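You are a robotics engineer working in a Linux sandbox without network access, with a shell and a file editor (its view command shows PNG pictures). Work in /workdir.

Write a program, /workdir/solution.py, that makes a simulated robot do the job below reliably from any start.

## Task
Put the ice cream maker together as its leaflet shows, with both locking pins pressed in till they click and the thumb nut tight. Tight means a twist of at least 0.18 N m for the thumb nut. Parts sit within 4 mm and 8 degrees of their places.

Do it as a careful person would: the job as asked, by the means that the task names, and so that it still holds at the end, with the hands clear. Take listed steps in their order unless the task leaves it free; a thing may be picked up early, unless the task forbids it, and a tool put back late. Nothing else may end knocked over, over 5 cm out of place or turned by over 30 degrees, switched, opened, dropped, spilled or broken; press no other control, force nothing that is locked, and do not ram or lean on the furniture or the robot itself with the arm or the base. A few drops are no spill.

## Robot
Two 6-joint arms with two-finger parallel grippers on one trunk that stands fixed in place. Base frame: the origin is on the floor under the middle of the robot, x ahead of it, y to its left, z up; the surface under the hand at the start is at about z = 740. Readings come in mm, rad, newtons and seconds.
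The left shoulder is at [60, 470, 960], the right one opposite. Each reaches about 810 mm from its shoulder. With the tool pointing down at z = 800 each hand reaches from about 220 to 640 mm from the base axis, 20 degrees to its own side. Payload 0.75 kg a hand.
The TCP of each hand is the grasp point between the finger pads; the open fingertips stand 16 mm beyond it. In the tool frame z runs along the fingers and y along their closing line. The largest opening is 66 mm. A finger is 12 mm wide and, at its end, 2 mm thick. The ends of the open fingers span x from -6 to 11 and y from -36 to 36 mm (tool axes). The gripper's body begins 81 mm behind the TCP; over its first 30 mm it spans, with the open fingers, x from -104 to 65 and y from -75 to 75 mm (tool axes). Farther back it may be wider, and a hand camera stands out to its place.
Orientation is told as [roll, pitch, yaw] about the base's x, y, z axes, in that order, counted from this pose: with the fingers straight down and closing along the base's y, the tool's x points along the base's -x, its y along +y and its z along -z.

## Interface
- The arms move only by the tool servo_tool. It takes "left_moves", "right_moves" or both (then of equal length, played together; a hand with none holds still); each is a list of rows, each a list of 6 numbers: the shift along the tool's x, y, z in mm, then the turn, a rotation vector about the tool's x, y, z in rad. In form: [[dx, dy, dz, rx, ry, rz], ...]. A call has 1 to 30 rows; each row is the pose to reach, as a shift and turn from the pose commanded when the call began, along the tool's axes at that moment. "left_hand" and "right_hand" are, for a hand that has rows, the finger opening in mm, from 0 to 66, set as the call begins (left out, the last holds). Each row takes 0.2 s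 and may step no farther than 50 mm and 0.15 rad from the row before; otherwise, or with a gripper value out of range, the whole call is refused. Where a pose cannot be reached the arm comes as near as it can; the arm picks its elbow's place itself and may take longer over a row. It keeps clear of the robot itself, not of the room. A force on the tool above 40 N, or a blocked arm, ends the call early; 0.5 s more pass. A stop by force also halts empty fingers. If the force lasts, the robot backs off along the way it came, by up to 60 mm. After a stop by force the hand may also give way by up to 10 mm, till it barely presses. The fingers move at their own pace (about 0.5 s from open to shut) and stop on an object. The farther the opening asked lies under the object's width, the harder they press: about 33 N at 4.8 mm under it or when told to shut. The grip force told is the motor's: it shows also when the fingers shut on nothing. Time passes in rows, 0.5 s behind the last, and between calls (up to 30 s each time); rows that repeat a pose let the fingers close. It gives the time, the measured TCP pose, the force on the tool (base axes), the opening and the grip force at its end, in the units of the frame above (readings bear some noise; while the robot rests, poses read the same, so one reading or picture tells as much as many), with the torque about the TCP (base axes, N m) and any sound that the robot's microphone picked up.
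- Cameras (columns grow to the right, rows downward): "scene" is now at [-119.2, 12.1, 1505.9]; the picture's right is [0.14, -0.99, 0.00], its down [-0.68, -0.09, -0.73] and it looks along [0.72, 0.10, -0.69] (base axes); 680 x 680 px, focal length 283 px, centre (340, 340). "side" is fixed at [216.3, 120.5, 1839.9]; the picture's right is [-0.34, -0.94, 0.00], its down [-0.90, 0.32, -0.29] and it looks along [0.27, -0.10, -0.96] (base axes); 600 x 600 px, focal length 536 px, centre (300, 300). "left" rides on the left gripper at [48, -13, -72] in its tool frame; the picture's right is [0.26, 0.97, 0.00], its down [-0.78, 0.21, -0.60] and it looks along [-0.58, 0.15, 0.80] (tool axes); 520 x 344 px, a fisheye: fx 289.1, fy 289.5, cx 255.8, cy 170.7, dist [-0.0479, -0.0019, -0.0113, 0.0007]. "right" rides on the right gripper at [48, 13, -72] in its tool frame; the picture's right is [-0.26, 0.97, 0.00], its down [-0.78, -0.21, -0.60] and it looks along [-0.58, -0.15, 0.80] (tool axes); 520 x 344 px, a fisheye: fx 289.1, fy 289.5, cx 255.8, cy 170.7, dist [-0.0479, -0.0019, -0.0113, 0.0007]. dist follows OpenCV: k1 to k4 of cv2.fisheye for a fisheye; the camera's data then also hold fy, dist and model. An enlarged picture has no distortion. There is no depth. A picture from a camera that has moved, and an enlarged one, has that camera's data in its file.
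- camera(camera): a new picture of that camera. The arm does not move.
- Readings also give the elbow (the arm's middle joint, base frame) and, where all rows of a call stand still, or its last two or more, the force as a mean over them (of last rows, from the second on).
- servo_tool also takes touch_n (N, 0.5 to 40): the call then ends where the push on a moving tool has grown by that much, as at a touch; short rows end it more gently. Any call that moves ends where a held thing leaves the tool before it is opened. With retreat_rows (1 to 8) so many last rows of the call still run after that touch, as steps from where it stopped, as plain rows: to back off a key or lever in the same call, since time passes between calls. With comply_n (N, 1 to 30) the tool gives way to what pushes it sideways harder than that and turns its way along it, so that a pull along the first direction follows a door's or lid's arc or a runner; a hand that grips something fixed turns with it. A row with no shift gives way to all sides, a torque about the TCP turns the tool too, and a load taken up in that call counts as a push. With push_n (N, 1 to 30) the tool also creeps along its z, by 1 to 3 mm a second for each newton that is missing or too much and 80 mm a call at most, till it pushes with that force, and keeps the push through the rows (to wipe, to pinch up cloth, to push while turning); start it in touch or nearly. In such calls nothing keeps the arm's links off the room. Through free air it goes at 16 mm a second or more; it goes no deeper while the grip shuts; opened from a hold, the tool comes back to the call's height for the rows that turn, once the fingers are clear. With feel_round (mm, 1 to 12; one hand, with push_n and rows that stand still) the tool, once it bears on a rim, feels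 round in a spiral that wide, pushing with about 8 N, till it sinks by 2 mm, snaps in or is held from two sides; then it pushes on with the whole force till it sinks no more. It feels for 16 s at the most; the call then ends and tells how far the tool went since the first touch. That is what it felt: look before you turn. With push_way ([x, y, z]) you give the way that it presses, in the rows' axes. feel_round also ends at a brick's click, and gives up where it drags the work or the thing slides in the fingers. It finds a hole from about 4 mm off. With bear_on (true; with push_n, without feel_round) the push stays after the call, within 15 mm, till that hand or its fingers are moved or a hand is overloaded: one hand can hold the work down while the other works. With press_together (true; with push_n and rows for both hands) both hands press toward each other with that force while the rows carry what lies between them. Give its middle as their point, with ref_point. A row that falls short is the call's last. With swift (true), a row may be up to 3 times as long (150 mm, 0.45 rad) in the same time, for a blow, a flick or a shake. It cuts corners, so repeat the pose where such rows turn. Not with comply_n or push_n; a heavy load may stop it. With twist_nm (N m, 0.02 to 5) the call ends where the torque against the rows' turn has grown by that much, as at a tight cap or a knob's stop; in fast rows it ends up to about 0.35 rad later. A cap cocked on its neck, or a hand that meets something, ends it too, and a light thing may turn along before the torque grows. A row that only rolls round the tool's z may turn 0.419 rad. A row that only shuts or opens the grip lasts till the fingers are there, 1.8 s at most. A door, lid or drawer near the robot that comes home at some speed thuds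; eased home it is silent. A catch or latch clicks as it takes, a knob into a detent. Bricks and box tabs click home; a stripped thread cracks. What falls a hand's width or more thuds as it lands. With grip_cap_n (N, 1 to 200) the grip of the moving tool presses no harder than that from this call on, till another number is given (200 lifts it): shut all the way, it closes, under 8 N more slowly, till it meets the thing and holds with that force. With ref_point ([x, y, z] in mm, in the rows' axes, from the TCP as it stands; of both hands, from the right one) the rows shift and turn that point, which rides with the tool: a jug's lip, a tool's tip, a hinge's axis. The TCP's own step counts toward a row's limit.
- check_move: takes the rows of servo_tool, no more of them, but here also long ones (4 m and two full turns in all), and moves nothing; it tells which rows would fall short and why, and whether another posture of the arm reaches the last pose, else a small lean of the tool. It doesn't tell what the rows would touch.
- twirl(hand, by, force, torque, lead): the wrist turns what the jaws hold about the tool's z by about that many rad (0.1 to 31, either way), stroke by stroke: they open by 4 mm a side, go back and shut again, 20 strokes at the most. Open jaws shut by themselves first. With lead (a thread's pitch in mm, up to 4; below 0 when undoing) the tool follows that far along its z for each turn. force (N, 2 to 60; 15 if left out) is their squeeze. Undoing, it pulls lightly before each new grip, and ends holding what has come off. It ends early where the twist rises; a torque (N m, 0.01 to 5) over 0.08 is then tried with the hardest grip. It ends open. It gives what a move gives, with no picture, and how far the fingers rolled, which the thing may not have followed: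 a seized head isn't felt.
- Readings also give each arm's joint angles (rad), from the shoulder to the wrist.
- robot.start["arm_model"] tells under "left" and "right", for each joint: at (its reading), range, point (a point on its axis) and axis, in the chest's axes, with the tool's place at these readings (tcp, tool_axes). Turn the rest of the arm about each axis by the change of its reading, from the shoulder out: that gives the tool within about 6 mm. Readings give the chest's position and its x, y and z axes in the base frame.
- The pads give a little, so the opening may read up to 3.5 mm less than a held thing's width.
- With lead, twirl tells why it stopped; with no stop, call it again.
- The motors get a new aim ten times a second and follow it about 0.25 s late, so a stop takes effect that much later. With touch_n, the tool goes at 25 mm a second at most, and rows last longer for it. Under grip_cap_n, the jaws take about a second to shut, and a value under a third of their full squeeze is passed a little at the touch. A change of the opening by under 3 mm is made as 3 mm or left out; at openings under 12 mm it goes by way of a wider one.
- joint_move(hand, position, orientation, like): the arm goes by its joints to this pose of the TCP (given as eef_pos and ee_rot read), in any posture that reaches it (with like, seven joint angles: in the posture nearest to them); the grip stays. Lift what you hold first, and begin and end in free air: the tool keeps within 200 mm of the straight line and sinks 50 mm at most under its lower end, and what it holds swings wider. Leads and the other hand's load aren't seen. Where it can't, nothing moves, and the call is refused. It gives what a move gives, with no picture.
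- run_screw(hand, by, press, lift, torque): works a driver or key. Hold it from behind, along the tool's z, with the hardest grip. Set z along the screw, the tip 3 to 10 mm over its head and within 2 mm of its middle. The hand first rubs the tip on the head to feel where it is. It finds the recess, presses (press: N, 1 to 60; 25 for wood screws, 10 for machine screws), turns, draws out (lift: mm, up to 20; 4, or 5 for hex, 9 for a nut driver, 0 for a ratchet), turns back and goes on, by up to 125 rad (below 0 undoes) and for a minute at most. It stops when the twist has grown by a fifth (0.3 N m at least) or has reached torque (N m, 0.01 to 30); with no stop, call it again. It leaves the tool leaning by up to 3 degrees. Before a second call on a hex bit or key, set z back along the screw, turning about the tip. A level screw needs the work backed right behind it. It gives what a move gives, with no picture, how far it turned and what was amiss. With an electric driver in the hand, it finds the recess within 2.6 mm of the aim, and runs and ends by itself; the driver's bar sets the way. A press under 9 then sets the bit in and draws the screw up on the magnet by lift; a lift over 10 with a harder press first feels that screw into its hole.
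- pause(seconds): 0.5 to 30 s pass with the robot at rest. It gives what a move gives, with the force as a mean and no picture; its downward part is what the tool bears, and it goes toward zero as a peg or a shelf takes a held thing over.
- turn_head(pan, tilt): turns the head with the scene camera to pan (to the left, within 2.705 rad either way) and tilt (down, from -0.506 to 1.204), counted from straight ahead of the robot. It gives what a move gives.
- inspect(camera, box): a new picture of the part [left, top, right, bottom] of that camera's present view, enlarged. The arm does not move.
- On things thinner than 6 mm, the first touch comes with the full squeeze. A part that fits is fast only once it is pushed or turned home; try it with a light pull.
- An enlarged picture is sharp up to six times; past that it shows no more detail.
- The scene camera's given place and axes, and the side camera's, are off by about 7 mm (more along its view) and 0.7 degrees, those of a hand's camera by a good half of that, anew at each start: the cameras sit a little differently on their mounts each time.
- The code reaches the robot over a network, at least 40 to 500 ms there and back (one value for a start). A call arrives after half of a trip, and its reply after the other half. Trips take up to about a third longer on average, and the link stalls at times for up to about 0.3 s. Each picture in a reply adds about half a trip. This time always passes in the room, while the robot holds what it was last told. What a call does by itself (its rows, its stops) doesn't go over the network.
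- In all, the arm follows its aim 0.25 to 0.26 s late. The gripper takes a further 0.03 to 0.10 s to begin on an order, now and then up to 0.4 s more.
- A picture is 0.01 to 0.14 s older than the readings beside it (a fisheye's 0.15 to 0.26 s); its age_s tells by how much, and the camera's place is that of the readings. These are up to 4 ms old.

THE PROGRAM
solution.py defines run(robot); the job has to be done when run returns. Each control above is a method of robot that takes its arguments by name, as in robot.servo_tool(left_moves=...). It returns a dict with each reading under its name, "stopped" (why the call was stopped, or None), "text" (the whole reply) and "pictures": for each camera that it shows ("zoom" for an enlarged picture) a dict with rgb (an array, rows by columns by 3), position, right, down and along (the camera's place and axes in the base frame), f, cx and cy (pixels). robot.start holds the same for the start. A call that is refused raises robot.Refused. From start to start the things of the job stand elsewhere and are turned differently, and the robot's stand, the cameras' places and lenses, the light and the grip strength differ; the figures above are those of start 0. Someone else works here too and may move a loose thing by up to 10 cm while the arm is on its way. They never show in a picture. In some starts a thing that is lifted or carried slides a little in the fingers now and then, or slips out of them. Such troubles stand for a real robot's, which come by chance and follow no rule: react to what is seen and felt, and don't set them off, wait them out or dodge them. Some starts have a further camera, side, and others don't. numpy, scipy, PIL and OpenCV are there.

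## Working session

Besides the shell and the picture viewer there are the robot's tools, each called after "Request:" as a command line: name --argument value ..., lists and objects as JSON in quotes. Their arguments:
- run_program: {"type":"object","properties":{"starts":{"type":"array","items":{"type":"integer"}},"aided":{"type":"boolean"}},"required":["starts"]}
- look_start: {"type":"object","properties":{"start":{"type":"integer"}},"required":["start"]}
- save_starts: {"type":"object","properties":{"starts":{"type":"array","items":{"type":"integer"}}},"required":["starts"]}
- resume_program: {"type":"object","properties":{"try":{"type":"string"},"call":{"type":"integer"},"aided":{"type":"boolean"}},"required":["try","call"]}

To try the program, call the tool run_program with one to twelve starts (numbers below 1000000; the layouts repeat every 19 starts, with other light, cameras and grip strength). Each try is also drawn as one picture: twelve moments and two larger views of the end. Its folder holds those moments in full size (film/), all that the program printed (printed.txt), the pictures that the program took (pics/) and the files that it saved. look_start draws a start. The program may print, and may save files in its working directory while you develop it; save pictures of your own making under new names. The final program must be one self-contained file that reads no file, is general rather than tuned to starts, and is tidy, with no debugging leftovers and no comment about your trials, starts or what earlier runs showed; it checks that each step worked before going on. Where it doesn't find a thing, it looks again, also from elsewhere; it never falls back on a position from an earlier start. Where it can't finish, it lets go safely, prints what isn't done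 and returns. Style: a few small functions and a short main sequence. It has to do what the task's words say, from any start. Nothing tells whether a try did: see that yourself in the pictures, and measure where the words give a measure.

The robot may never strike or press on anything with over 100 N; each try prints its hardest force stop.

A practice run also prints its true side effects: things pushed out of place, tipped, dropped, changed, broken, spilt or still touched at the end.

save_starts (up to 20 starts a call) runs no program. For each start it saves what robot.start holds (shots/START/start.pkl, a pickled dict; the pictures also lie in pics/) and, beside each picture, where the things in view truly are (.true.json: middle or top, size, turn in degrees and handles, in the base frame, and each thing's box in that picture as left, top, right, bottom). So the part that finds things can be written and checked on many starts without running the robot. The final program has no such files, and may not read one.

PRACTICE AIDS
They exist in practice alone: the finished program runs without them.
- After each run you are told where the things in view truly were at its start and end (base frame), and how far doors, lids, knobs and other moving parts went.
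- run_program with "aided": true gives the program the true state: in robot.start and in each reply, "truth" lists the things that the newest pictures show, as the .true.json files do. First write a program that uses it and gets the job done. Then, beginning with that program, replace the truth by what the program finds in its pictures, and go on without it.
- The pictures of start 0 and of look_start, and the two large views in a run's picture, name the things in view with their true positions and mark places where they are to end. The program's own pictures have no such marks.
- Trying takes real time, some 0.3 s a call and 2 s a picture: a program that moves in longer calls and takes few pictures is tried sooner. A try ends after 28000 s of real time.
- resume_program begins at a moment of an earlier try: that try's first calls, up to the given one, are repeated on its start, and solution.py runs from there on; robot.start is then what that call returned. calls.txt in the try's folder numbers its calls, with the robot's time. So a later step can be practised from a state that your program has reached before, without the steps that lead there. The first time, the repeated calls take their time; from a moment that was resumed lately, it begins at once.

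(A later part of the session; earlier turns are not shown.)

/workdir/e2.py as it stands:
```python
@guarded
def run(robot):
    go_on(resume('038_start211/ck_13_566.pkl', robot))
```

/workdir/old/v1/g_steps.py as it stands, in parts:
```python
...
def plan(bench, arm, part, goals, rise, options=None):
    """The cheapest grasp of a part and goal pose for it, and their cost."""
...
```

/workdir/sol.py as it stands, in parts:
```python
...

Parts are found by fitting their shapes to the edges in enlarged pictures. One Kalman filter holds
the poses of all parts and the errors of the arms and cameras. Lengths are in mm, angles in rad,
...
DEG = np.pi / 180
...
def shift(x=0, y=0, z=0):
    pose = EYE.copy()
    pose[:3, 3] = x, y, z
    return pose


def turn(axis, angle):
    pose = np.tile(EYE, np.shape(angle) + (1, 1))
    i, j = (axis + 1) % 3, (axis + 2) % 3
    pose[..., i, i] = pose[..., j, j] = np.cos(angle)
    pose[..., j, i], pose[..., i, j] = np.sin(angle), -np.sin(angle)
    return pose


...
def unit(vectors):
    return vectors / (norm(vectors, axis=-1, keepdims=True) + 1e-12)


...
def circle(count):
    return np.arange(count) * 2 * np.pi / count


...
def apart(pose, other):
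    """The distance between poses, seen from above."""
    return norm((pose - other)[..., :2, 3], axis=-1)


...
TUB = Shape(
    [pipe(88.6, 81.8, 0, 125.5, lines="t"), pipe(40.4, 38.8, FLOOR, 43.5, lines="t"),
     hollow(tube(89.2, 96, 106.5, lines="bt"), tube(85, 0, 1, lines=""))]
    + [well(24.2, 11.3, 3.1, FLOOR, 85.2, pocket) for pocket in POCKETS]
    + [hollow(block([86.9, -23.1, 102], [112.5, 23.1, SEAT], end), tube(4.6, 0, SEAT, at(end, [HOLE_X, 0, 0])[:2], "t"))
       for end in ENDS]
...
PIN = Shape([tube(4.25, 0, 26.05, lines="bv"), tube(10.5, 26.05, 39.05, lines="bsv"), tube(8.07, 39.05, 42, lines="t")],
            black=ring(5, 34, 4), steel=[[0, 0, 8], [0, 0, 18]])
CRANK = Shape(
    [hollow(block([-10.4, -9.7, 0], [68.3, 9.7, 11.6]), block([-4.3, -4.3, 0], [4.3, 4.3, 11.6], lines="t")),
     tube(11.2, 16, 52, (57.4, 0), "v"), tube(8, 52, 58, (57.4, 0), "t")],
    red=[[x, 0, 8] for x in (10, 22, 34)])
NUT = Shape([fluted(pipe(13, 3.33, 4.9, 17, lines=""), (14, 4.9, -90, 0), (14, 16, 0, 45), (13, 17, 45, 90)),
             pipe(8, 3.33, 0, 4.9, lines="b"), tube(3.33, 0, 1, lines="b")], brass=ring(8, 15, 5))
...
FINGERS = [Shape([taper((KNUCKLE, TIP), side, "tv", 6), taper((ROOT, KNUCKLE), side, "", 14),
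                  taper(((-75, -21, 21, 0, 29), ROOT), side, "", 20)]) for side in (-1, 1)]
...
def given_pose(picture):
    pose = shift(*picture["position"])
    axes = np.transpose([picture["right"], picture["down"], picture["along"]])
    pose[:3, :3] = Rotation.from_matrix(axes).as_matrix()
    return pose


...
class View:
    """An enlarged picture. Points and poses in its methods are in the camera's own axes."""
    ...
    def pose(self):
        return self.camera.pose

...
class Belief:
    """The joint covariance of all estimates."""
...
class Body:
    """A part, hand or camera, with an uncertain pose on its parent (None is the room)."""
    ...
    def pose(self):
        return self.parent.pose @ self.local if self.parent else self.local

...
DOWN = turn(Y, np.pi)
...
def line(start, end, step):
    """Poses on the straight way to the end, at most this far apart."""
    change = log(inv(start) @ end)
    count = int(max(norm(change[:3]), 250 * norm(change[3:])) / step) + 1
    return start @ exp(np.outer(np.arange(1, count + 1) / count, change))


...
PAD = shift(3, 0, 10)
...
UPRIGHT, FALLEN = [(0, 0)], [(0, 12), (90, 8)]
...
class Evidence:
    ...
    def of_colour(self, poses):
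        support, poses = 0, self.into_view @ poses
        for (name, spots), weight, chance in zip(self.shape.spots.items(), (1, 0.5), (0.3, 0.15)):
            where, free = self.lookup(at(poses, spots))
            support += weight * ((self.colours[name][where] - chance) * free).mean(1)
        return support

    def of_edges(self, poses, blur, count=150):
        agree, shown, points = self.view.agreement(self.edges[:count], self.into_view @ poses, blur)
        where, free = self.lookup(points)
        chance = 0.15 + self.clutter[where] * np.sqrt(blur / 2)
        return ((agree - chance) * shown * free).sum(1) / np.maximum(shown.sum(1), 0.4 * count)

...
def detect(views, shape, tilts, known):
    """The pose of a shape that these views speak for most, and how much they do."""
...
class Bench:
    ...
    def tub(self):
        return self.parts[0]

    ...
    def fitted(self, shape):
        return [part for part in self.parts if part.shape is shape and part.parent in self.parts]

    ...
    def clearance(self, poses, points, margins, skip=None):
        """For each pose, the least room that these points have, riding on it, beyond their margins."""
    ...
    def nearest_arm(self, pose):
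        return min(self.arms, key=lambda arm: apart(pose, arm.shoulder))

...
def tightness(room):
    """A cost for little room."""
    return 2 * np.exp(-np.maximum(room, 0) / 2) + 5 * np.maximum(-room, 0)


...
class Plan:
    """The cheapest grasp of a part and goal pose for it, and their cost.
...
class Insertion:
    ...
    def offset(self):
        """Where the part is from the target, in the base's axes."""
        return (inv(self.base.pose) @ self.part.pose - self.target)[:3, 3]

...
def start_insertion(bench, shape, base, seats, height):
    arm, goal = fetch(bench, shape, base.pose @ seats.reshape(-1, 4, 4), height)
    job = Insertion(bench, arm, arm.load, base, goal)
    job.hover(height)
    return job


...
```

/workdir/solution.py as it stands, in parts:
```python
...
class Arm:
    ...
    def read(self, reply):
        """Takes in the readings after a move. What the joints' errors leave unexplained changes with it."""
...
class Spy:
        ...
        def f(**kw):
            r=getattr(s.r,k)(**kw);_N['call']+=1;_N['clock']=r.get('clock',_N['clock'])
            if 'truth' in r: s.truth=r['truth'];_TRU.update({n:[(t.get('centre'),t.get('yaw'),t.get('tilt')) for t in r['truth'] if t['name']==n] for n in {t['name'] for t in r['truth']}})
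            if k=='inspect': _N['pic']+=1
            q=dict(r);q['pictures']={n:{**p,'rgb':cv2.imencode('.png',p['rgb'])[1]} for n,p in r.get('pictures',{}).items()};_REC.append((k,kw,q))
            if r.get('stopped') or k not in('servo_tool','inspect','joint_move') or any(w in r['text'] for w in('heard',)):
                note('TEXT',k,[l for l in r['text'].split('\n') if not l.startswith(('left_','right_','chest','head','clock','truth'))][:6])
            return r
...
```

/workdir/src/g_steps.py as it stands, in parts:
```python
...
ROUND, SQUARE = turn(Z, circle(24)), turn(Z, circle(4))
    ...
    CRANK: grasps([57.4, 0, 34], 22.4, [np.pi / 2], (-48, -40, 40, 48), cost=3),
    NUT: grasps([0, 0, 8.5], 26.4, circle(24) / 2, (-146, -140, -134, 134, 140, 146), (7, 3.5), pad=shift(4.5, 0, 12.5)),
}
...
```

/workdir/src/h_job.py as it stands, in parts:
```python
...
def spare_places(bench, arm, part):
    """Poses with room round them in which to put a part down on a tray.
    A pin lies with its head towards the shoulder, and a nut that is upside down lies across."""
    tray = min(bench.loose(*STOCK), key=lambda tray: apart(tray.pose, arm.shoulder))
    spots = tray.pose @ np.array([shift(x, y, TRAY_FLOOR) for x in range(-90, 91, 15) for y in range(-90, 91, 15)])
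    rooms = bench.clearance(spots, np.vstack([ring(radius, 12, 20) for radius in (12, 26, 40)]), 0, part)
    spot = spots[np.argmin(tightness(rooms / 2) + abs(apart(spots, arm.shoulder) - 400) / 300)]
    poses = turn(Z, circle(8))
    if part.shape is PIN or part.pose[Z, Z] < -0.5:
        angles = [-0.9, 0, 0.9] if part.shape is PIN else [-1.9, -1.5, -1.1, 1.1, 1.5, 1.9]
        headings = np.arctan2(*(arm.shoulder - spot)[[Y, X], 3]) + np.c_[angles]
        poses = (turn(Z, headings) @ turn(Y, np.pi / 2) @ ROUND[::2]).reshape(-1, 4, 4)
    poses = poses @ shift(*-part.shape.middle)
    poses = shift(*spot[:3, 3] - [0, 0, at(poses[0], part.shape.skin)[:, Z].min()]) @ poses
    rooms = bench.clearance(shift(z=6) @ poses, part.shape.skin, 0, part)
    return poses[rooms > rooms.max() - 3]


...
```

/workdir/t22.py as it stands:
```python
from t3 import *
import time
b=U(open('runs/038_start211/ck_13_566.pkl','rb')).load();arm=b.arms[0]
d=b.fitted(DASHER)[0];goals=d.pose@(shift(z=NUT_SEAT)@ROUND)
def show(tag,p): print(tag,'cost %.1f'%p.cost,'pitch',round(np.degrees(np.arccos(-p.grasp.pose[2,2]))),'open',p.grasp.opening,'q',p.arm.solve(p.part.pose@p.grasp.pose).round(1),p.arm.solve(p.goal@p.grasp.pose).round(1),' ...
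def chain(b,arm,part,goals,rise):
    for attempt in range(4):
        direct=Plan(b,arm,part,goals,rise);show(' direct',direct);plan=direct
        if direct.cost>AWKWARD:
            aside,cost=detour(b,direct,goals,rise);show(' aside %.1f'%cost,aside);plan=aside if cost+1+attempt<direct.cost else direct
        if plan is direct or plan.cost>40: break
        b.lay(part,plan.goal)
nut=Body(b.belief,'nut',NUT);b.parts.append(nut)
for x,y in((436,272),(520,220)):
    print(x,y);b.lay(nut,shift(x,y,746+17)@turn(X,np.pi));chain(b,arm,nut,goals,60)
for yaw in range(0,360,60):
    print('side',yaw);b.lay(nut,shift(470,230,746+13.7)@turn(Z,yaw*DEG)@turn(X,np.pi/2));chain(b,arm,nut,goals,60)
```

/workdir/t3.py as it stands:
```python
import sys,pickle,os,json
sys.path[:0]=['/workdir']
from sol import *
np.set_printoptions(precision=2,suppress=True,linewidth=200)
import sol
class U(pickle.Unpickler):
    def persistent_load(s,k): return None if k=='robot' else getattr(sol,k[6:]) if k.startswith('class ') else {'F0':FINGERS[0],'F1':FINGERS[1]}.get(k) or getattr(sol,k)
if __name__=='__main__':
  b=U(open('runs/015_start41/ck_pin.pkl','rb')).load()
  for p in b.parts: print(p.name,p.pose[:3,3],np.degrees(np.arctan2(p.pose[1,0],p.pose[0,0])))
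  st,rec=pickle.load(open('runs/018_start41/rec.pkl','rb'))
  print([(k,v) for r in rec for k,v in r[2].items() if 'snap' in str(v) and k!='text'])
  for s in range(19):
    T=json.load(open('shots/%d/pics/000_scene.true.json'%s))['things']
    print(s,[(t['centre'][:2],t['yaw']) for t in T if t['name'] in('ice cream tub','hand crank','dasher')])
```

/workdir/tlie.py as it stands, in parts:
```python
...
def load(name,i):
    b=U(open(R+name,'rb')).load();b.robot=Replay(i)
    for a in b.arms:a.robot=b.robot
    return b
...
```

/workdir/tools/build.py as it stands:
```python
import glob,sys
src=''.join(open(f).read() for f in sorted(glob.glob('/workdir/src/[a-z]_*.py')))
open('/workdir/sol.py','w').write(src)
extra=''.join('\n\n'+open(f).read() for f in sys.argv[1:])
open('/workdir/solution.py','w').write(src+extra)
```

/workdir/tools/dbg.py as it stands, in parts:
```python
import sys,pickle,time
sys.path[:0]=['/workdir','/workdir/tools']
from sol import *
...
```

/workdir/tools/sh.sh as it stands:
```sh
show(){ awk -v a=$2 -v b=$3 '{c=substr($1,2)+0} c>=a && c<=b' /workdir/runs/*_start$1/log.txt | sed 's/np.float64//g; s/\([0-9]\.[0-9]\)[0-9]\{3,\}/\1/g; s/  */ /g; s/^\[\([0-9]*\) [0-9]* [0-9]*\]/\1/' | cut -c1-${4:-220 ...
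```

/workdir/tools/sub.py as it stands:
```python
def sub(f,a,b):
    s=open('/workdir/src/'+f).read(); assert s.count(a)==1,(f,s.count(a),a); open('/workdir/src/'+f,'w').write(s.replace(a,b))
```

```bash
cd /workdir; cat > /tmp/ed.py <<'EOF'
import sys; sys.path.insert(0,'/workdir/tools')
from sub import sub
sub('g_steps.py','''(-146, -140, -134, 134, 140, 146)''','''(-146, -140, -134, -110, 110, 134, 140, 146)''')
sub('h_job.py','''and a nut that is upside down lies across."""''','''and a nut that faces down or away lies across."""''')
sub('h_job.py','''    poses = turn(Z, circle(8))
    if part.shape is PIN or part.pose[Z, Z] < -0.5:
        angles = [-0.9, 0, 0.9] if part.shape is PIN else [-1.9, -1.5, -1.1, 1.1, 1.5, 1.9]
        headings = np.arctan2(*(arm.shoulder - spot)[[Y, X], 3]) + np.c_[angles]
        poses = (turn(Z, headings) @ turn(Y, np.pi / 2) @ ROUND[::2]).reshape(-1, 4, 4)
''','''    poses, back = turn(Z, circle(8)), unit((arm.shoulder - spot)[:2, 3])
    if part.shape is PIN or (part.shape is NUT and part.pose[:3, Z] @ [*back, 1] < -0.6):
        angles = [-0.9, 0, 0.9] if part.shape is PIN else [-1.9, -1.5, -1.1, 1.1, 1.5, 1.9]
        headings = np.arctan2(back[Y], back[X]) + np.c_[angles]
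        poses = (turn(Z, headings) @ turn(Y, np.pi / 2) @ ROUND[::2]).reshape(-1, 4, 4)
''')
EOF
python3 /tmp/ed.py; python3 tools/build.py tools/dev.py e2.py; sed -i 's/range(0,360,60)/(30,60,90)/; s/,(520,220))/,)/' t22.py; time python3 t22.py
```

```text
436 272
 direct cost 543.1 pitch 64 open 40.4 q [-0.9  1.4  1.6  1.8  2.   0.2] [-0.7  0.6  1.5 -1.2  1.2  2. ] goal [318.  10. 918.] [ 0. -0.  1.]
 aside 9.8 cost 9.8 pitch 134 open 40.4 q [-0.8  0.8  1.5  0.7  1.3 -2.5] [-0.9  0.6  2.   1.3  0.8  0.3] goal [417. 239. 759.] [0.8 0.6 0. ]
 direct cost 6.2 pitch 64 open 40.4 q [-0.4  0.7  1.6 -0.4  1.1 -0.8] [-1.4  0.6  1.6  1.2  1.2 -2. ] goal [318.  10. 918.] [ 0. -0.  1.]
side 30
 direct cost 16.4 pitch 64 open 40.4 q [-0.7  1.   1.1  0.5  1.4  0.1] [-1.4  0.5  1.7  1.3  1.1 -2. ] goal [318.  10. 918.] [ 0. -0.  1.]
 aside 11.6 cost 11.6 pitch 110 open 40.4 q [-0.4  0.7  1.6 -0.6  0.8  1.1] [-0.4  0.7  1.6 -0.4  1.1  1.6] goal [425. 252. 759.] [-0.2 -1.   0. ]
 direct cost 5.4 pitch 48 open 33.4 q [-0.8  0.9  1.3  0.5  1.5 -2.3] [-0.8  0.5  1.6 -0.9  1.  -1.5] goal [318.  10. 918.] [ 0. -0.  1.]
side 60
 direct cost 114.0 pitch 64 open 40.4 q [-0.5  1.1  0.8 -0.   1.7  3.1] [-1.4  0.6  1.6  1.2  1.2  1.1] goal [318.  10. 918.] [ 0. -0.  1.]
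 aside 6.1 cost 2.5 pitch 110 open 40.4 q [-0.6  0.6  1.8  0.4  0.4 -0.4] [-0.7  0.7  1.6  0.4  1.1 -2. ] goal [419. 237. 759.] [0.5 0.9 0. ]
 direct cost 6.1 pitch 56 open 40.4 q [-0.3  0.7  1.7 -0.7  1.  -0.9] [-1.4  0.5  1.5  1.1  1.2 -1.9] goal [318.  10. 918.] [ 0. -0.  1.]
side 90
 direct cost 20.4 pitch 64 open 33.4 q [-0.4  1.   0.9 -0.2  1.6  2.7] [-1.4  0.6  1.6  1.2  1.2  1.1] goal [318.  10. 918.] [ 0. -0.  1.]
 aside 11.0 cost 11.0 pitch 110 open 40.4 q [-0.7  0.6  1.7  0.5  0.7 -1. ] [-0.7  0.7  1.6  0.4  1.1 -2. ] goal [419. 237. 759.] [0.5 0.9 0. ]
 direct cost 6.1 pitch 56 open 40.4 q [-0.3  0.7  1.7 -0.7  1.  -0.9] [-1.4  0.5  1.5  1.1  1.2 -1.9] goal [318.  10. 918.] [ 0. -0.  1.]
real	0m52.233s
user	1m7.060s
sys	0m1.377s
```

Request:
resume_program --try "038_start211" --call 566

```text
start 211: the program ran to its end; ended at 1671 s after 255 calls; force stops 0; side effects: none; picture: runs/039_start211/film.png
truly, at the start (base frame, mm): ice cream tub middle [450.0, 27.0, 818.0], turned 95.0 degrees; ice pack middle [598.0, 310.0, 802.0], turned 116.0 degrees; ice pack middle [603.0, 387.0, 802.0], turned -43.0 degrees; ice pack middle [505.0, 275.0, 808.0], turned 0.0 degrees; ice pack middle [456.0, 228.0, 808.0], turned 65.0 degrees; cream can middle [485.0, -185.0, 803.0], turned -90.0 degrees; dasher middle [485.0, -305.0, 831.0], turned -90.0 degrees; cream can lid middle [360.0, -180.0, 757.0], turned -90.0 degrees; cross bar middle [335.0, 305.0, 765.0], turned -90.0 degrees; hand crank middle [388.0, -280.0, 775.0], turned -149.0 degrees; locking pin middle [401.0, 316.0, 756.0], turned 115.0 degrees; locking pin middle [268.0, 299.0, 748.0], turned -158.0 degrees; thumb nut middle [396.0, 252.0, 754.0], turned 171.0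 degrees; cream can tray middle [420.0, -245.0, 753.0], turned -90.0 degrees; ice pack tray middle [420.0, 305.0, 755.0], turned -90.0 degrees
truly, at the end (base frame, mm): ice cream tub middle [317.0, 10.0, 818.0], turned 133.0 degrees; ice pack middle [318.0, 65.0, 816.0], turned 179.0 degrees; ice pack middle [374.0, 7.0, 816.0], turned -92.0 degrees; ice pack middle [317.0, -48.0, 816.0], turned -2.0 degrees; ice pack middle [261.0, 11.0, 816.0], turned 88.0 degrees; cream can middle [317.0, 11.0, 811.0], turned -70.0 degrees; dasher middle [317.0, 12.0, 843.0], turned -51.0 degrees; cream can lid middle [316.0, 11.0, 873.0], turned -75.0 degrees; cross bar middle [317.0, 11.0, 896.0], turned 133.0 degrees; hand crank middle [336.0, -9.0, 935.0], turned -47.0 degrees; locking pin middle [248.0, 82.0, 895.0], turned 94.0 degrees; locking pin middle [385.0, -63.0, 895.0], turned 71.0 degrees; thumb nut middle [317.0, 12.0, 926.0], turned -149.0 degrees; ice pack tray middle [419.0, 306.0, 755.0], turned -90.0 degrees
Trying again: the thumb nut lies the other way round
  at call 574
PUT ASIDE thumb nut
calls 255 pics 36 clock 1670.90 real 2835
```

```bash
cd /workdir; awk '{c=substr($1,2)+0} c<=75' runs/039_start211/log.txt | sed 's/np.float64//g; s/  */ /g' | grep -v -E "pic .* (tub|tray)" | cut -c1-200; grep -E "roll" runs/039_start211/log.txt | awk '$6>0.2' | cut -c1-100
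```

```text
[0 0 3982] CHECKPOINT 13_566 call 566
[2 1163 3995] move left 15 [387. 245. 982.] err [ 2.9 -1.3 -2.6] w 65.90
[4 1170 4014] move left 25 [404. 260. 983.] err [-1.4 0.2 -1.9] w 65.90
[5 1170 4017] detect thumb nut 3 1.40 [435. 271. 751.] tilt 5 1.3s
[5 1170 4017] pic 1 scene f1462 thumb nut 0.72 [ 0.6 0.2 -0.1 1.5 -3.6 1.8]
[5 1170 4017] pic 2 left f339 thumb nut 0.61 [-0. -0.2 -0.2 0.3 0.2 -0.1]
[5 1170 4017] pic 3 left f339 thumb nut 0.81 [ 0.1 -0. 0.1 -0.2 -0.2 0.1]
[5 1170 4019] plan left thumb nut [435. 272. 742.] cost 2.77 w 26.40 40.40 pitch 0 q [-0.5 0.6 1.8 0. 0.7 -0.3] [-1.1 0.7 0.9 -0. 1.5 -0.4] 1.8s
[6 1178 4036] move left 15 [434. 273. 813.] err [-0.9 1.1 0.3] w 40.20
[7 1178 4039] pic 4 left f679 thumb nut 0.55 [ 0.2 -0.1 0.5 1. -0.4 0.5]
[8 1178 4043] Trouble: the thumb nut lies the other way round
[8 1178 4043] CHECKPOINT trouble_574 call 574
[10 1186 4058] move left 14 [ 298. 561. 1079.] err [-1.7 1.1 -0.9] w 40.20
[14 1187 4069] CHECKPOINT 13_580 call 580
[14 1187 4085] plan left thumb nut [435. 272. 764.] cost 542.07 w 26.40 40.40 pitch 64 q [-0.1 1.4 1.7 -1.9 2. -0.1] [-1.4 0.5 1.7 1.3 1.1 -2. ] 15.9s
[14 1187 4104] plan left thumb nut [435. 272. 764.] cost 10.09 w 26.40 40.40 pitch 134 q [-0.8 0.7 1.8 0.9 1.1 -2.4] [-0.9 0.6 2. 1.3 0.8 0.3] 19.1s
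[14 1187 4107] plan left thumb nut [417. 239. 759.] cost 6.22 w 26.40 40.40 pitch 64 q [-0.4 0.7 1.6 -0.4 1.1 -0.8] [-1.4 0.6 1.6 1.2 1.2 -2. ] 2.7s
[15 1224 4186] move left 18 [407. 239. 797.] err [-2.3 0.4 -4.7] w 40.20
[16 1224 4189] pic 9 left f772 thumb nut 0.93 [ 0. -1. 1.2 0.2 0.1 0.1]
[16 1224 4189] SIGHT thumb nut tilt 180 
[17 1227 4195] move left 3 [420. 255. 780.] err [-0.5 0.5 -2.2] w 40.20
[18 1227 4197] pic 10 left f964 thumb nut 0.99 [ 0.2 0.5 0.1 -0. 0. 0.1]
[18 1227 4197] SIGHT thumb nut tilt 180 
[19 1230 4204] move left 4 [430. 267. 765.] err [-0.7 0.2 -1.3] w 40.20
[20 1232 4210] grip left 0 25.40 33.00 [-2.4, 1.3, 0.7]
[21 1234 4220] move left 5 [428. 269. 813.] err [-1.2 1.4 -1.4] w 25.40
[21 1234 4220] PUT ASIDE thumb nut
[23 1244 4258] move left 31 [415. 238. 814.] err [ 0.8 -0. 3.2] w 25.40
[24 1246 4266] move left 3 [415. 236. 785.] err [ 0.4 -1.7 -0.6] w 25.40
[25 1248 4272] move left 1 [415. 238. 781.] err [ 0.4 -0.2 -1.4] w 25.40
[26 1249 4278] move left 1 [415. 238. 778.] err [ 0.9 -0. -0.5] w 25.40
[27 1251 4284] move left 1 [415. 238. 775.] err [ 0.7 -0.3 -0.8] w 25.40
[28 1252 4290] move left 1 [415. 238. 772.] err [ 0.1 -0.4 -1.2] w 25.40
[29 1254 4295] move left 1 [414. 238. 768.] err [-0.6 -0.5 -1.8] w 25.40
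[30 1255 4302] move left 1 [413. 238. 766.] err [-1.1 0.3 -0.6] w 25.40
[31 1257 4309] move left 1 [416. 237. 766.] err [ 1. -0.9 2. ] w 25.40
[32 1258 4316] move left 1 [417. 237. 766.] err [ 2.2 -1.3 5. ] w 25.40
[32 1258 4316] SINK thumb nut (-4, 4) False [ 2.5 -0.7 0.9 0.3 -0.3 -0.7]
[33 1260 4322] move left 1 [416. 237. 766.] err [-0.6 0. -0.3] w 35.50
[34 1262 4328] move left 5 [381. 222. 800.] err [-1.7 0. -0.2] w 35.50
[34 1262 4331] plan left thumb nut [417. 239. 759.] cost 6.20 w 26.40 40.40 pitch 64 q [-0.4 0.7 1.6 -0.4 1.1 -0.8] [-1.4 0.6 1.6 1.2 1.2 -2. ] 2.1s
[36 1276 4368] move left 30 [449. 266. 813.] err [1.8 2.5 1. ] w 40.60
[37 1276 4370] pic 11 left f848 thumb nut 0.93 [ 1.9 0. 1.2 -0.2 0.4 -8.7]
[37 1276 4370] SIGHT thumb nut tilt 90 
[38 1279 4378] move left 4 [437. 260. 785.] err [-1. 1.6 -1.6] w 40.60
[39 1279 4380] pic 12 left f1096 thumb nut 0.99 [-0.3 0.5 -0.2 -0.2 -0. 0.2]
[39 1279 4380] SIGHT thumb nut tilt 90 
[40 1282 4387] move left 4 [432. 251. 766.] err [ 0.5 1.2 -0.4] w 40.60
[41 1283 4394] grip left 0 25.70 32.40 [-0.7, 0.3, -0.4]
[42 1286 4402] move left 5 [432. 252. 813.] err [-0.9 1. -1.8] w 25.70
[44 1295 4434] move left 33 [309. 7. 996.] err [-3.7 -1.9 -1.4] w 25.70
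[46 1295 4439] pic 13 left f468 thumb nut 0.97 [ 0.1 -0.7 0.6 0.5 0.1 -0. ]
[46 1295 4439] LOOK thumb nut [ 1.9 -4.5 60. 0.2 -0.3 -0.1] base [ 5.7 -0.2 17.4 2.8 0.3 -179.2] hand [-13.7 -0.5 -14.2 -49.4 49.3 -79.7] 
[47 1300 4450] move left 6 [310. 8. 954.] err [-1.7 -1.3 0.4] w 25.70
[49 1300 4455] pic 15 left f468 dasher 0.40 [-0. -0. 0. 0. -0. -0.]
[49 1300 4455] pic 15 left f468 thumb nut 0.95 [ 0. 0. 0. 0. 0. -0.1]
[49 1300 4456] LOOK thumb nut [ 1.4 -2.2 17.3 -0.2 -0.4 -0.4] base [ 5.7 -0.2 17.4 2.8 0.3 -179.2] hand [-13.7 -0.5 -14.3 -49.4 49.3 -79.8] 
[50 1303 4467] move left 1 [312. 9. 953.] err [ 0.2 -0.4 2.2] w 25.70
[51 1304 4471] move left 1 [312. 11. 951.] err [ 0. 1.2 -0.5] w 25.70
[52 1306 4476] move left 1 [313. 11. 951.] err [ 0.8 1. -0. ] w 25.70
[53 1308 4480] move left 1 [312. 11. 949.] err [ 0. 1.2 -2.1] w 25.70
[54 1309 4486] move left 1 [312. 10. 950.] err [ 0.2 0.2 -1.1] w 25.70
[54 1309 4486] AIM thumb nut (14, 0.5) [-0.2 0.2 12.8 -0.1 0.2 -0.2]
[55 1311 4490] move left 1 [312. 9. 948.] err [-0.3 -0.5 0.6] w 25.70
[56 1312 4498] move left 1 [312. 9. 945.] err [-0.3 -0.3 0.7] w 25.70
[57 1314 4507] move left 1 [312. 10. 943.] err [ 0.1 -0.1 1.7] w 25.70
[57 1314 4507] SINK thumb nut (6.5,) True [ 0.2 0. 5.5 0.3 -0.1 -0.5]
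[58 1315 4516] move left 1 [312. 10. 943.] err [-0.2 -0.2 2.9] w 25.70
[59 1317 4525] move left 1 [312. 9. 943.] err [ 0.7 -1. 5.9] w 25.70
[59 1317 4525] SINK thumb nut (-4, 4) False [ 1. 0.6 5.7 0.4 -0.5 -0.2]
[60 1318 4531] move left 1 [311. 9. 942.] err [-1.5 0. -0.5] w 35.90
[61 1321 4537] move left 5 [266. 11. 960.] err [-0.9 1.1 -4.9] w 35.90
[63 1321 4542] pic 17 left f565 dasher 0.77 [-0.9 0.6 -0.4 -0. -0.1 -0.2]
[63 1321 4542] pic 17 left f565 thumb nut 0.95 [-1. -1.5 1. 0.9 -0.4 0.5]
[63 1321 4542] LOOK thumb nut [-0.1 -0.4 6.4 1.2 -0.8 0.1] base [ 6.2 -0.5 17. 2.6 0.3 -178.8] hand 
[63 1321 4542] SEATED thumb nut [-0.1 -0.4 6.4 1.2 -0.8 0.1]
[63 1321 4542] CHECKPOINT 14_629 call 629
[64 1329 4557] move left 25 [ 299. 559. 1087.] err [-0.7 -0.3 5.8] w 35.90
[65 1329 4560] plan left crank [317. 11. 908.] cost 606.43 w 22.40 38.40 pitch 80 q [-1. 1.4 0.2 -1.1 3. -1.1] [-1. 1.4 0.2 -1.1 3. -1.1] 0.0s
[65 1329 4560] plan right crank [317. 11. 908.] cost 0.89 w 22.40 38.40 pitch 80 q [ 0.6 0.9 1.2 1.4 1.7 -2.1] [ 0.6 0.9 1.2 1.4 1.7 -2.1] 0.1s
[67 1340 4580] move right 34 [399. -77. 934.] err [-0.1 -0.3 -5.4] w 38.20
[68 1340 4583] pic 20 right f816 crank 0.77 [-0.3 -0.5 1.4 -0. -0.2 1.1]
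[68 1340 4583] SIGHT crank tilt 7 
[69 1344 4591] move right 3 [379. -57. 929.] err [ -0.7 -0.3 -10.2] w 38.20
[70 1344 4593] pic 21 right f825 crank 0.91 [-0.2 -0.3 -1.8 0.1 0.6 -0.6]
[70 1344 4593] SIGHT crank tilt 7 
[71 1347 4601] move right 3 [365. -43. 930.] err [-0.5 -0.1 -6.1] w 38.20
[72 1348 4605] move right 1 [366. -43. 936.] err [0.7 0. 0.2] w 38.20
[73 1350 4608] grip right 24.40 24.20 0.10 [-1.2, -1.5, -1.0]
[74 1357 4623] move left 26 [320. 8. 990.] err [ 0. 1. -1.5] w 35.90
[207 1583 6221]   roll 1.70 0.30 1.68 25.40 [318.9  11.1 938.5]
[219 1603 6382]   roll -1.20 0.25 -1.22 26.10 [318.6  11.9 938.2]
[228 1617 6465]   roll -2.15 0.31 -2.18 25.40 [317.9  11.  939.3]
[237 1631 6582]   roll -2.15 0.30 -2.17 25.40 [317.9  12.  935. ]
[246 1644 6709]   roll -2.15 0.29 -2.17 25.40 [318.3  12.  935.6]
```

View /workdir/runs/039_start211/film.png

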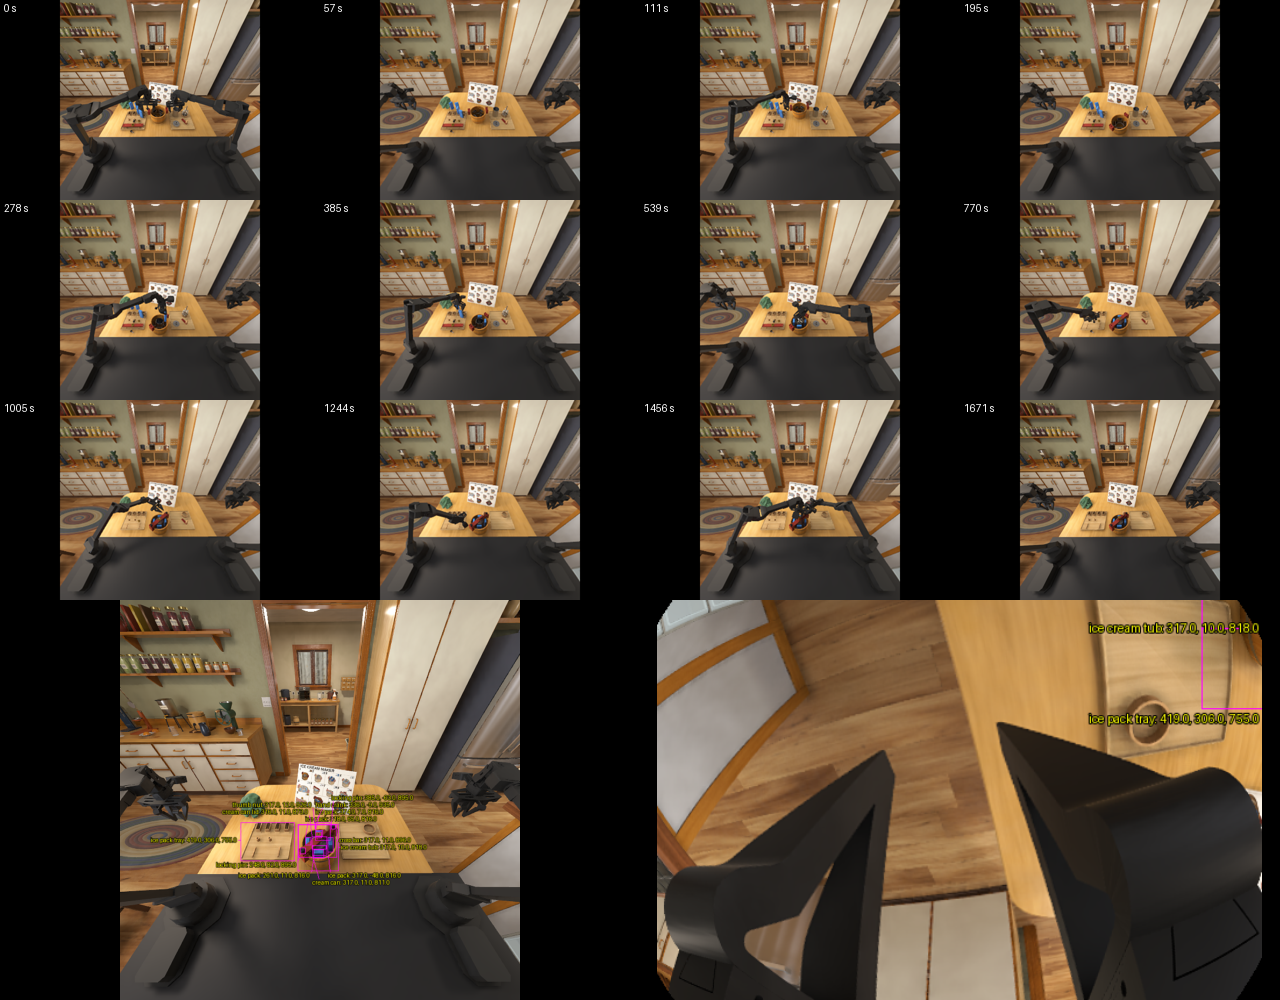

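```bash
cd /workdir; cp -r src old/src_039; python3 tools/build.py; wc -l solution.py; awk 'length>122{print FILENAME": "FNR": "length": "$0}' src/*.py; python3 - <<'EOF'
import ast,re,collections
s=open('/workdir/solution.py').read();t=ast.parse(s)
names=collections.Counter(re.findall(r'[A-Za-z_]\w*',s))
for n in ast.walk(t):
    if isinstance(n,(ast.FunctionDef,ast.ClassDef)) and names[n.name]<2: print('unused',n.name)
for n in t.body:
    if isinstance(n,ast.Assign):
        for x in ast.walk(n.targets[0]):
            if isinstance(x,ast.Name) and names[x.id]<2: print('unused',x.id)
import builtins
defined={x.id for x in ast.walk(t) if isinstance(x,ast.Name) and isinstance(x.ctx,ast.Store)}|{n.name for n in ast.walk(t) if isinstance(n,(ast.FunctionDef,ast.ClassDef))}|{a.arg for a in ast.walk(t) if isinstance(a,ast.arg)}|{(a.asname or a.name) for a in ast.walk(t) if isinstance(a,ast.alias)}|{h.name for h in ast.walk(t) if isinstance(h,ast.ExceptHandler)}|set(dir(builtins))
print('undefined',{x.id for x in ast.walk(t) if isinstance(x,ast.Name)}-defined)
EOF
grep -n -E "open\(|pickle|print\(|truth|#" solution.py | grep -v -- "-----"
```

```text
1881 solution.py
src/f_bench.py: 94: 125:         return sum(0.6 * each.of_colour(poses) + each.of_edges(poses, max(2, 8 * scale)) for each in evidence) - 0.05 * clash
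src/g_steps.py: 4: 123: FINGERTIPS = np.vstack([finger.skin[finger.skin[:, Z] > 3] + [0, side / 100, 0] for side, finger in zip((-1, 1), FINGERS)])
src/g_steps.py: 36: 126: RACK_PICKS = [Grasp(turn(Z, lean * DEG) @ pose, 15.5, 3.2, lean ** 2 / 50) for lean in range(-10, 11, 5) for pose in BY_FACES]
src/g_steps.py: 43: 132:     NUT: grasps([0, 0, 8.5], 26.4, circle(24) / 2, (-146, -140, -134, -110, 110, 134, 140, 146), (7, 3.5), pad=shift(4.5, 0, 12.5)),
src/g_steps.py: 47: 126: FORKS = [Grasp(shift(57.4, 0, 32) @ turn(Z, yaw * DEG) @ turn(Y, 80 * DEG) @ each @ DOWN @ inv(PAD), 22.4, 8, (yaw / 40) ** 2)
src/g_steps.py: 279: 129:             if norm(self.offset[:2]) < 4.5 + proud / 4 and self.height < 3.5 + proud and self.part.pose[Z, Z] > np.cos(12 * DEG):
src/h_job.py: 107: 123:     """Takes up a part of this shape, first laying it better if need be. Gives the arm and the goal that suits the hold."""
src/h_job.py: 110: 130:         direct = min((Plan(bench, bench.nearest_arm(part.pose), part, goals, rise) for part in parts), key=lambda plan: plan.cost)
src/h_job.py: 185: 124:     costs[1:] += [1 + tightness(bench.clearance(line(tub.pose, end, 15)[1:] @ shift(z=5), skin, 0, tub).min(initial=25) / 3)
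src/h_job.py: 207: 125:     return np.array([seat for seat in seats if all(apart(part.pose, base.pose @ seat) > 40 for part in bench.fitted(shape))])
src/h_job.py: 315: 124:     job = start_insertion(bench, CRANK, dasher, min(seats, key=lambda seat: (dasher.pose @ seat)[:2, X] @ [0.64, 0.77]), 45)
unused run
undefined set()
1157:# Further holds that serve only to lay a part better.
1878:            print("Trying again:", trouble)
1881:        print("Not fitted:", ", ".join(undone(bench)))
```

```bash
cd /workdir; cp sol.py /tmp/sol_before.py; cat > /tmp/ed.py <<'EOF'
import sys; sys.path.insert(0,'/workdir/tools')
from sub import sub
sub('f_bench.py','''        return sum(0.6 * each.of_colour(poses) + each.of_edges(poses, max(2, 8 * scale)) for each in evidence) - 0.05 * clash
''','''        support = sum(0.6 * each.of_colour(poses) + each.of_edges(poses, max(2, 8 * scale)) for each in evidence)
        return support - 0.05 * clash
''')
sub('g_steps.py','''+ [0, side / 100, 0] for side, finger in zip((-1, 1), FINGERS)])''','''+ [0, side / 100, 0]
                        for side, finger in zip((-1, 1), FINGERS)])''')
sub('g_steps.py','''lean ** 2 / 50) for lean in range(-10, 11, 5)''','''lean ** 2 / 50)
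              for lean in range(-10, 11, 5)''')
sub('g_steps.py','''134, 140, 146), (7, 3.5), pad''','''134, 140, 146), (7, 3.5),
                pad''')
sub('g_steps.py','''@ DOWN @ inv(PAD), 22.4, 8, (yaw / 40) ** 2)
         for yaw''','''@ DOWN @ inv(PAD),
               22.4, 8, (yaw / 40) ** 2) for yaw''')
sub('g_steps.py','''            if norm(self.offset[:2]) < 4.5 + proud / 4 and self.height < 3.5 + proud and self.part.pose[Z, Z] > np.cos(12 * DEG):
''','''            upright = self.part.pose[Z, Z] > np.cos(12 * DEG)
            if upright and norm(self.offset[:2]) < 4.5 + proud / 4 and self.height < 3.5 + proud:
''')
sub('h_job.py','''first laying it better if need be. Gives the arm and the goal that suits the hold."""''','''first laying it better if need be.
    Gives the arm and the goal that suits the hold."""''')
sub('h_job.py','''        direct = min((Plan(bench, bench.nearest_arm(part.pose), part, goals, rise) for part in parts), key=lambda plan: plan.cost)
''','''        plans = [Plan(bench, bench.nearest_arm(part.pose), part, goals, rise) for part in parts]
        direct = min(plans, key=lambda plan: plan.cost)
''')
sub('h_job.py','''    costs[1:] += [1 + tightness(bench.clearance(line(tub.pose, end, 15)[1:] @ shift(z=5), skin, 0, tub).min(initial=25) / 3)
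                  for end in ends[1:]]
''','''    ways = [line(tub.pose, end, 15)[1:] @ shift(z=5) for end in ends[1:]]
    costs[1:] += [1 + tightness(bench.clearance(way, skin, 0, tub).min(initial=25) / 3) for way in ways]
''')
sub('h_job.py','''    return np.array([seat for seat in seats if all(apart(part.pose, base.pose @ seat) > 40 for part in bench.fitted(shape))])
''','''    taken = [part.pose for part in bench.fitted(shape)]
    return np.array([seat for seat in seats if all(apart(pose, base.pose @ seat) > 40 for pose in taken)])
''')
sub('h_job.py','''    job = start_insertion(bench, CRANK, dasher, min(seats, key=lambda seat: (dasher.pose @ seat)[:2, X] @ [0.64, 0.77]), 45)
''','''    seat = min(seats, key=lambda seat: (dasher.pose @ seat)[:2, X] @ [0.64, 0.77])
    job = start_insertion(bench, CRANK, dasher, seat, 45)
''')
EOF
python3 /tmp/ed.py; python3 tools/build.py; diff /tmp/sol_before.py solution.py | head -70; awk 'length>122' solution.py | wc -l
cat > t25.py <<'EOF'
from t3 import *
b=U(open('runs/038_start211/ck_0_30.pkl','rb')).load()
class Stop(Exception): pass
def so(bench,plan): print('plan',plan.part.name,plan.cost,plan.goal[:3,3]);raise Stop
sol.stand_off=so
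for f,ck in((draw_near,'0_30'),(fit_pack,'2_135'),(fit_crank,'12_510'),(set_pin,'10_427'),(fit_nut,'13_545')):
    b=U(open('runs/038_start211/ck_%s.pkl'%ck,'rb')).load()
    try: f(b)
    except Stop: pass
    except Exception as e: print(f.__name__,repr(e))
R='runs/038_start211';st,rec=pickle.load(open(R+'/rec.pkl','rb'))
p=[r[2]['pictures']['zoom'] for r in rec if r[0]=='inspect'][0];p={**p,'rgb':cv2.imdecode(p['rgb'],1)}
v=View(p,Body(Belief(),'scene',local=given_pose(p)));pose,s=detect([v],TUB,UPRIGHT,[]);print(pose[:3,3],s)
EOF
time python3 t25.py
```

```text
882c882,883
<         return sum(0.6 * each.of_colour(poses) + each.of_edges(poses, max(2, 8 * scale)) for each in evidence) - 0.05 * clash
---
>         support = sum(0.6 * each.of_colour(poses) + each.of_edges(poses, max(2, 8 * scale)) for each in evidence)
>         return support - 0.05 * clash
1124c1125,1126
< FINGERTIPS = np.vstack([finger.skin[finger.skin[:, Z] > 3] + [0, side / 100, 0] for side, finger in zip((-1, 1), FINGERS)])
---
> FINGERTIPS = np.vstack([finger.skin[finger.skin[:, Z] > 3] + [0, side / 100, 0]
>                         for side, finger in zip((-1, 1), FINGERS)])
1156c1158,1159
< RACK_PICKS = [Grasp(turn(Z, lean * DEG) @ pose, 15.5, 3.2, lean ** 2 / 50) for lean in range(-10, 11, 5) for pose in BY_FACES]
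---
> RACK_PICKS = [Grasp(turn(Z, lean * DEG) @ pose, 15.5, 3.2, lean ** 2 / 50)
>               for lean in range(-10, 11, 5) for pose in BY_FACES]
1163c1166,1167
<     NUT: grasps([0, 0, 8.5], 26.4, circle(24) / 2, (-146, -140, -134, -110, 110, 134, 140, 146), (7, 3.5), pad=shift(4.5, 0, 12.5)),
---
>     NUT: grasps([0, 0, 8.5], 26.4, circle(24) / 2, (-146, -140, -134, -110, 110, 134, 140, 146), (7, 3.5),
>                 pad=shift(4.5, 0, 12.5)),
1167,1168c1171,1172
< FORKS = [Grasp(shift(57.4, 0, 32) @ turn(Z, yaw * DEG) @ turn(Y, 80 * DEG) @ each @ DOWN @ inv(PAD), 22.4, 8, (yaw / 40) ** 2)
<          for yaw in range(-40, 41, 10) for each in ENDS]
---
> FORKS = [Grasp(shift(57.4, 0, 32) @ turn(Z, yaw * DEG) @ turn(Y, 80 * DEG) @ each @ DOWN @ inv(PAD),
>                22.4, 8, (yaw / 40) ** 2) for yaw in range(-40, 41, 10) for each in ENDS]
1399c1403,1404
<             if norm(self.offset[:2]) < 4.5 + proud / 4 and self.height < 3.5 + proud and self.part.pose[Z, Z] > np.cos(12 * DEG):
---
>             upright = self.part.pose[Z, Z] > np.cos(12 * DEG)
>             if upright and norm(self.offset[:2]) < 4.5 + proud / 4 and self.height < 3.5 + proud:
1511c1516,1517
<     """Takes up a part of this shape, first laying it better if need be. Gives the arm and the goal that suits the hold."""
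---
>     """Takes up a part of this shape, first laying it better if need be.
>     Gives the arm and the goal that suits the hold."""
1514c1520,1521
<         direct = min((Plan(bench, bench.nearest_arm(part.pose), part, goals, rise) for part in parts), key=lambda plan: plan.cost)
---
>         plans = [Plan(bench, bench.nearest_arm(part.pose), part, goals, rise) for part in parts]
>         direct = min(plans, key=lambda plan: plan.cost)
1589,1590c1596,1597
<     costs[1:] += [1 + tightness(bench.clearance(line(tub.pose, end, 15)[1:] @ shift(z=5), skin, 0, tub).min(initial=25) / 3)
<                   for end in ends[1:]]
---
>     ways = [line(tub.pose, end, 15)[1:] @ shift(z=5) for end in ends[1:]]
>     costs[1:] += [1 + tightness(bench.clearance(way, skin, 0, tub).min(initial=25) / 3) for way in ways]
1611c1618,1619
<     return np.array([seat for seat in seats if all(apart(part.pose, base.pose @ seat) > 40 for part in bench.fitted(shape))])
---
>     taken = [part.pose for part in bench.fitted(shape)]
>     return np.array([seat for seat in seats if all(apart(pose, base.pose @ seat) > 40 for pose in taken)])
1719c1727,1728
<     job = start_insertion(bench, CRANK, dasher, min(seats, key=lambda seat: (dasher.pose @ seat)[:2, X] @ [0.64, 0.77]), 45)
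---
>     seat = min(seats, key=lambda seat: (dasher.pose @ seat)[:2, X] @ [0.64, 0.77])
>     job = start_insertion(bench, CRANK, dasher, seat, 45)
0
plan tub 0.40543822530165574 [300.     0.   739.71]
plan ice pack 1.510249625371161 [374.26   7.12 754.19]
plan crank 2.573338391956124 [320.23   9.55 905.05]
plan locking pin 3.3666079799867754 [349.48 267.69 756.61]
plan thumb nut 0.9767281648542783 [317.93   9.79 918.4 ]
[448.78  21.34 732.94] 0.6839536201377084
real	0m26.496s
user	0m22.360s
sys	0m1.673s
```

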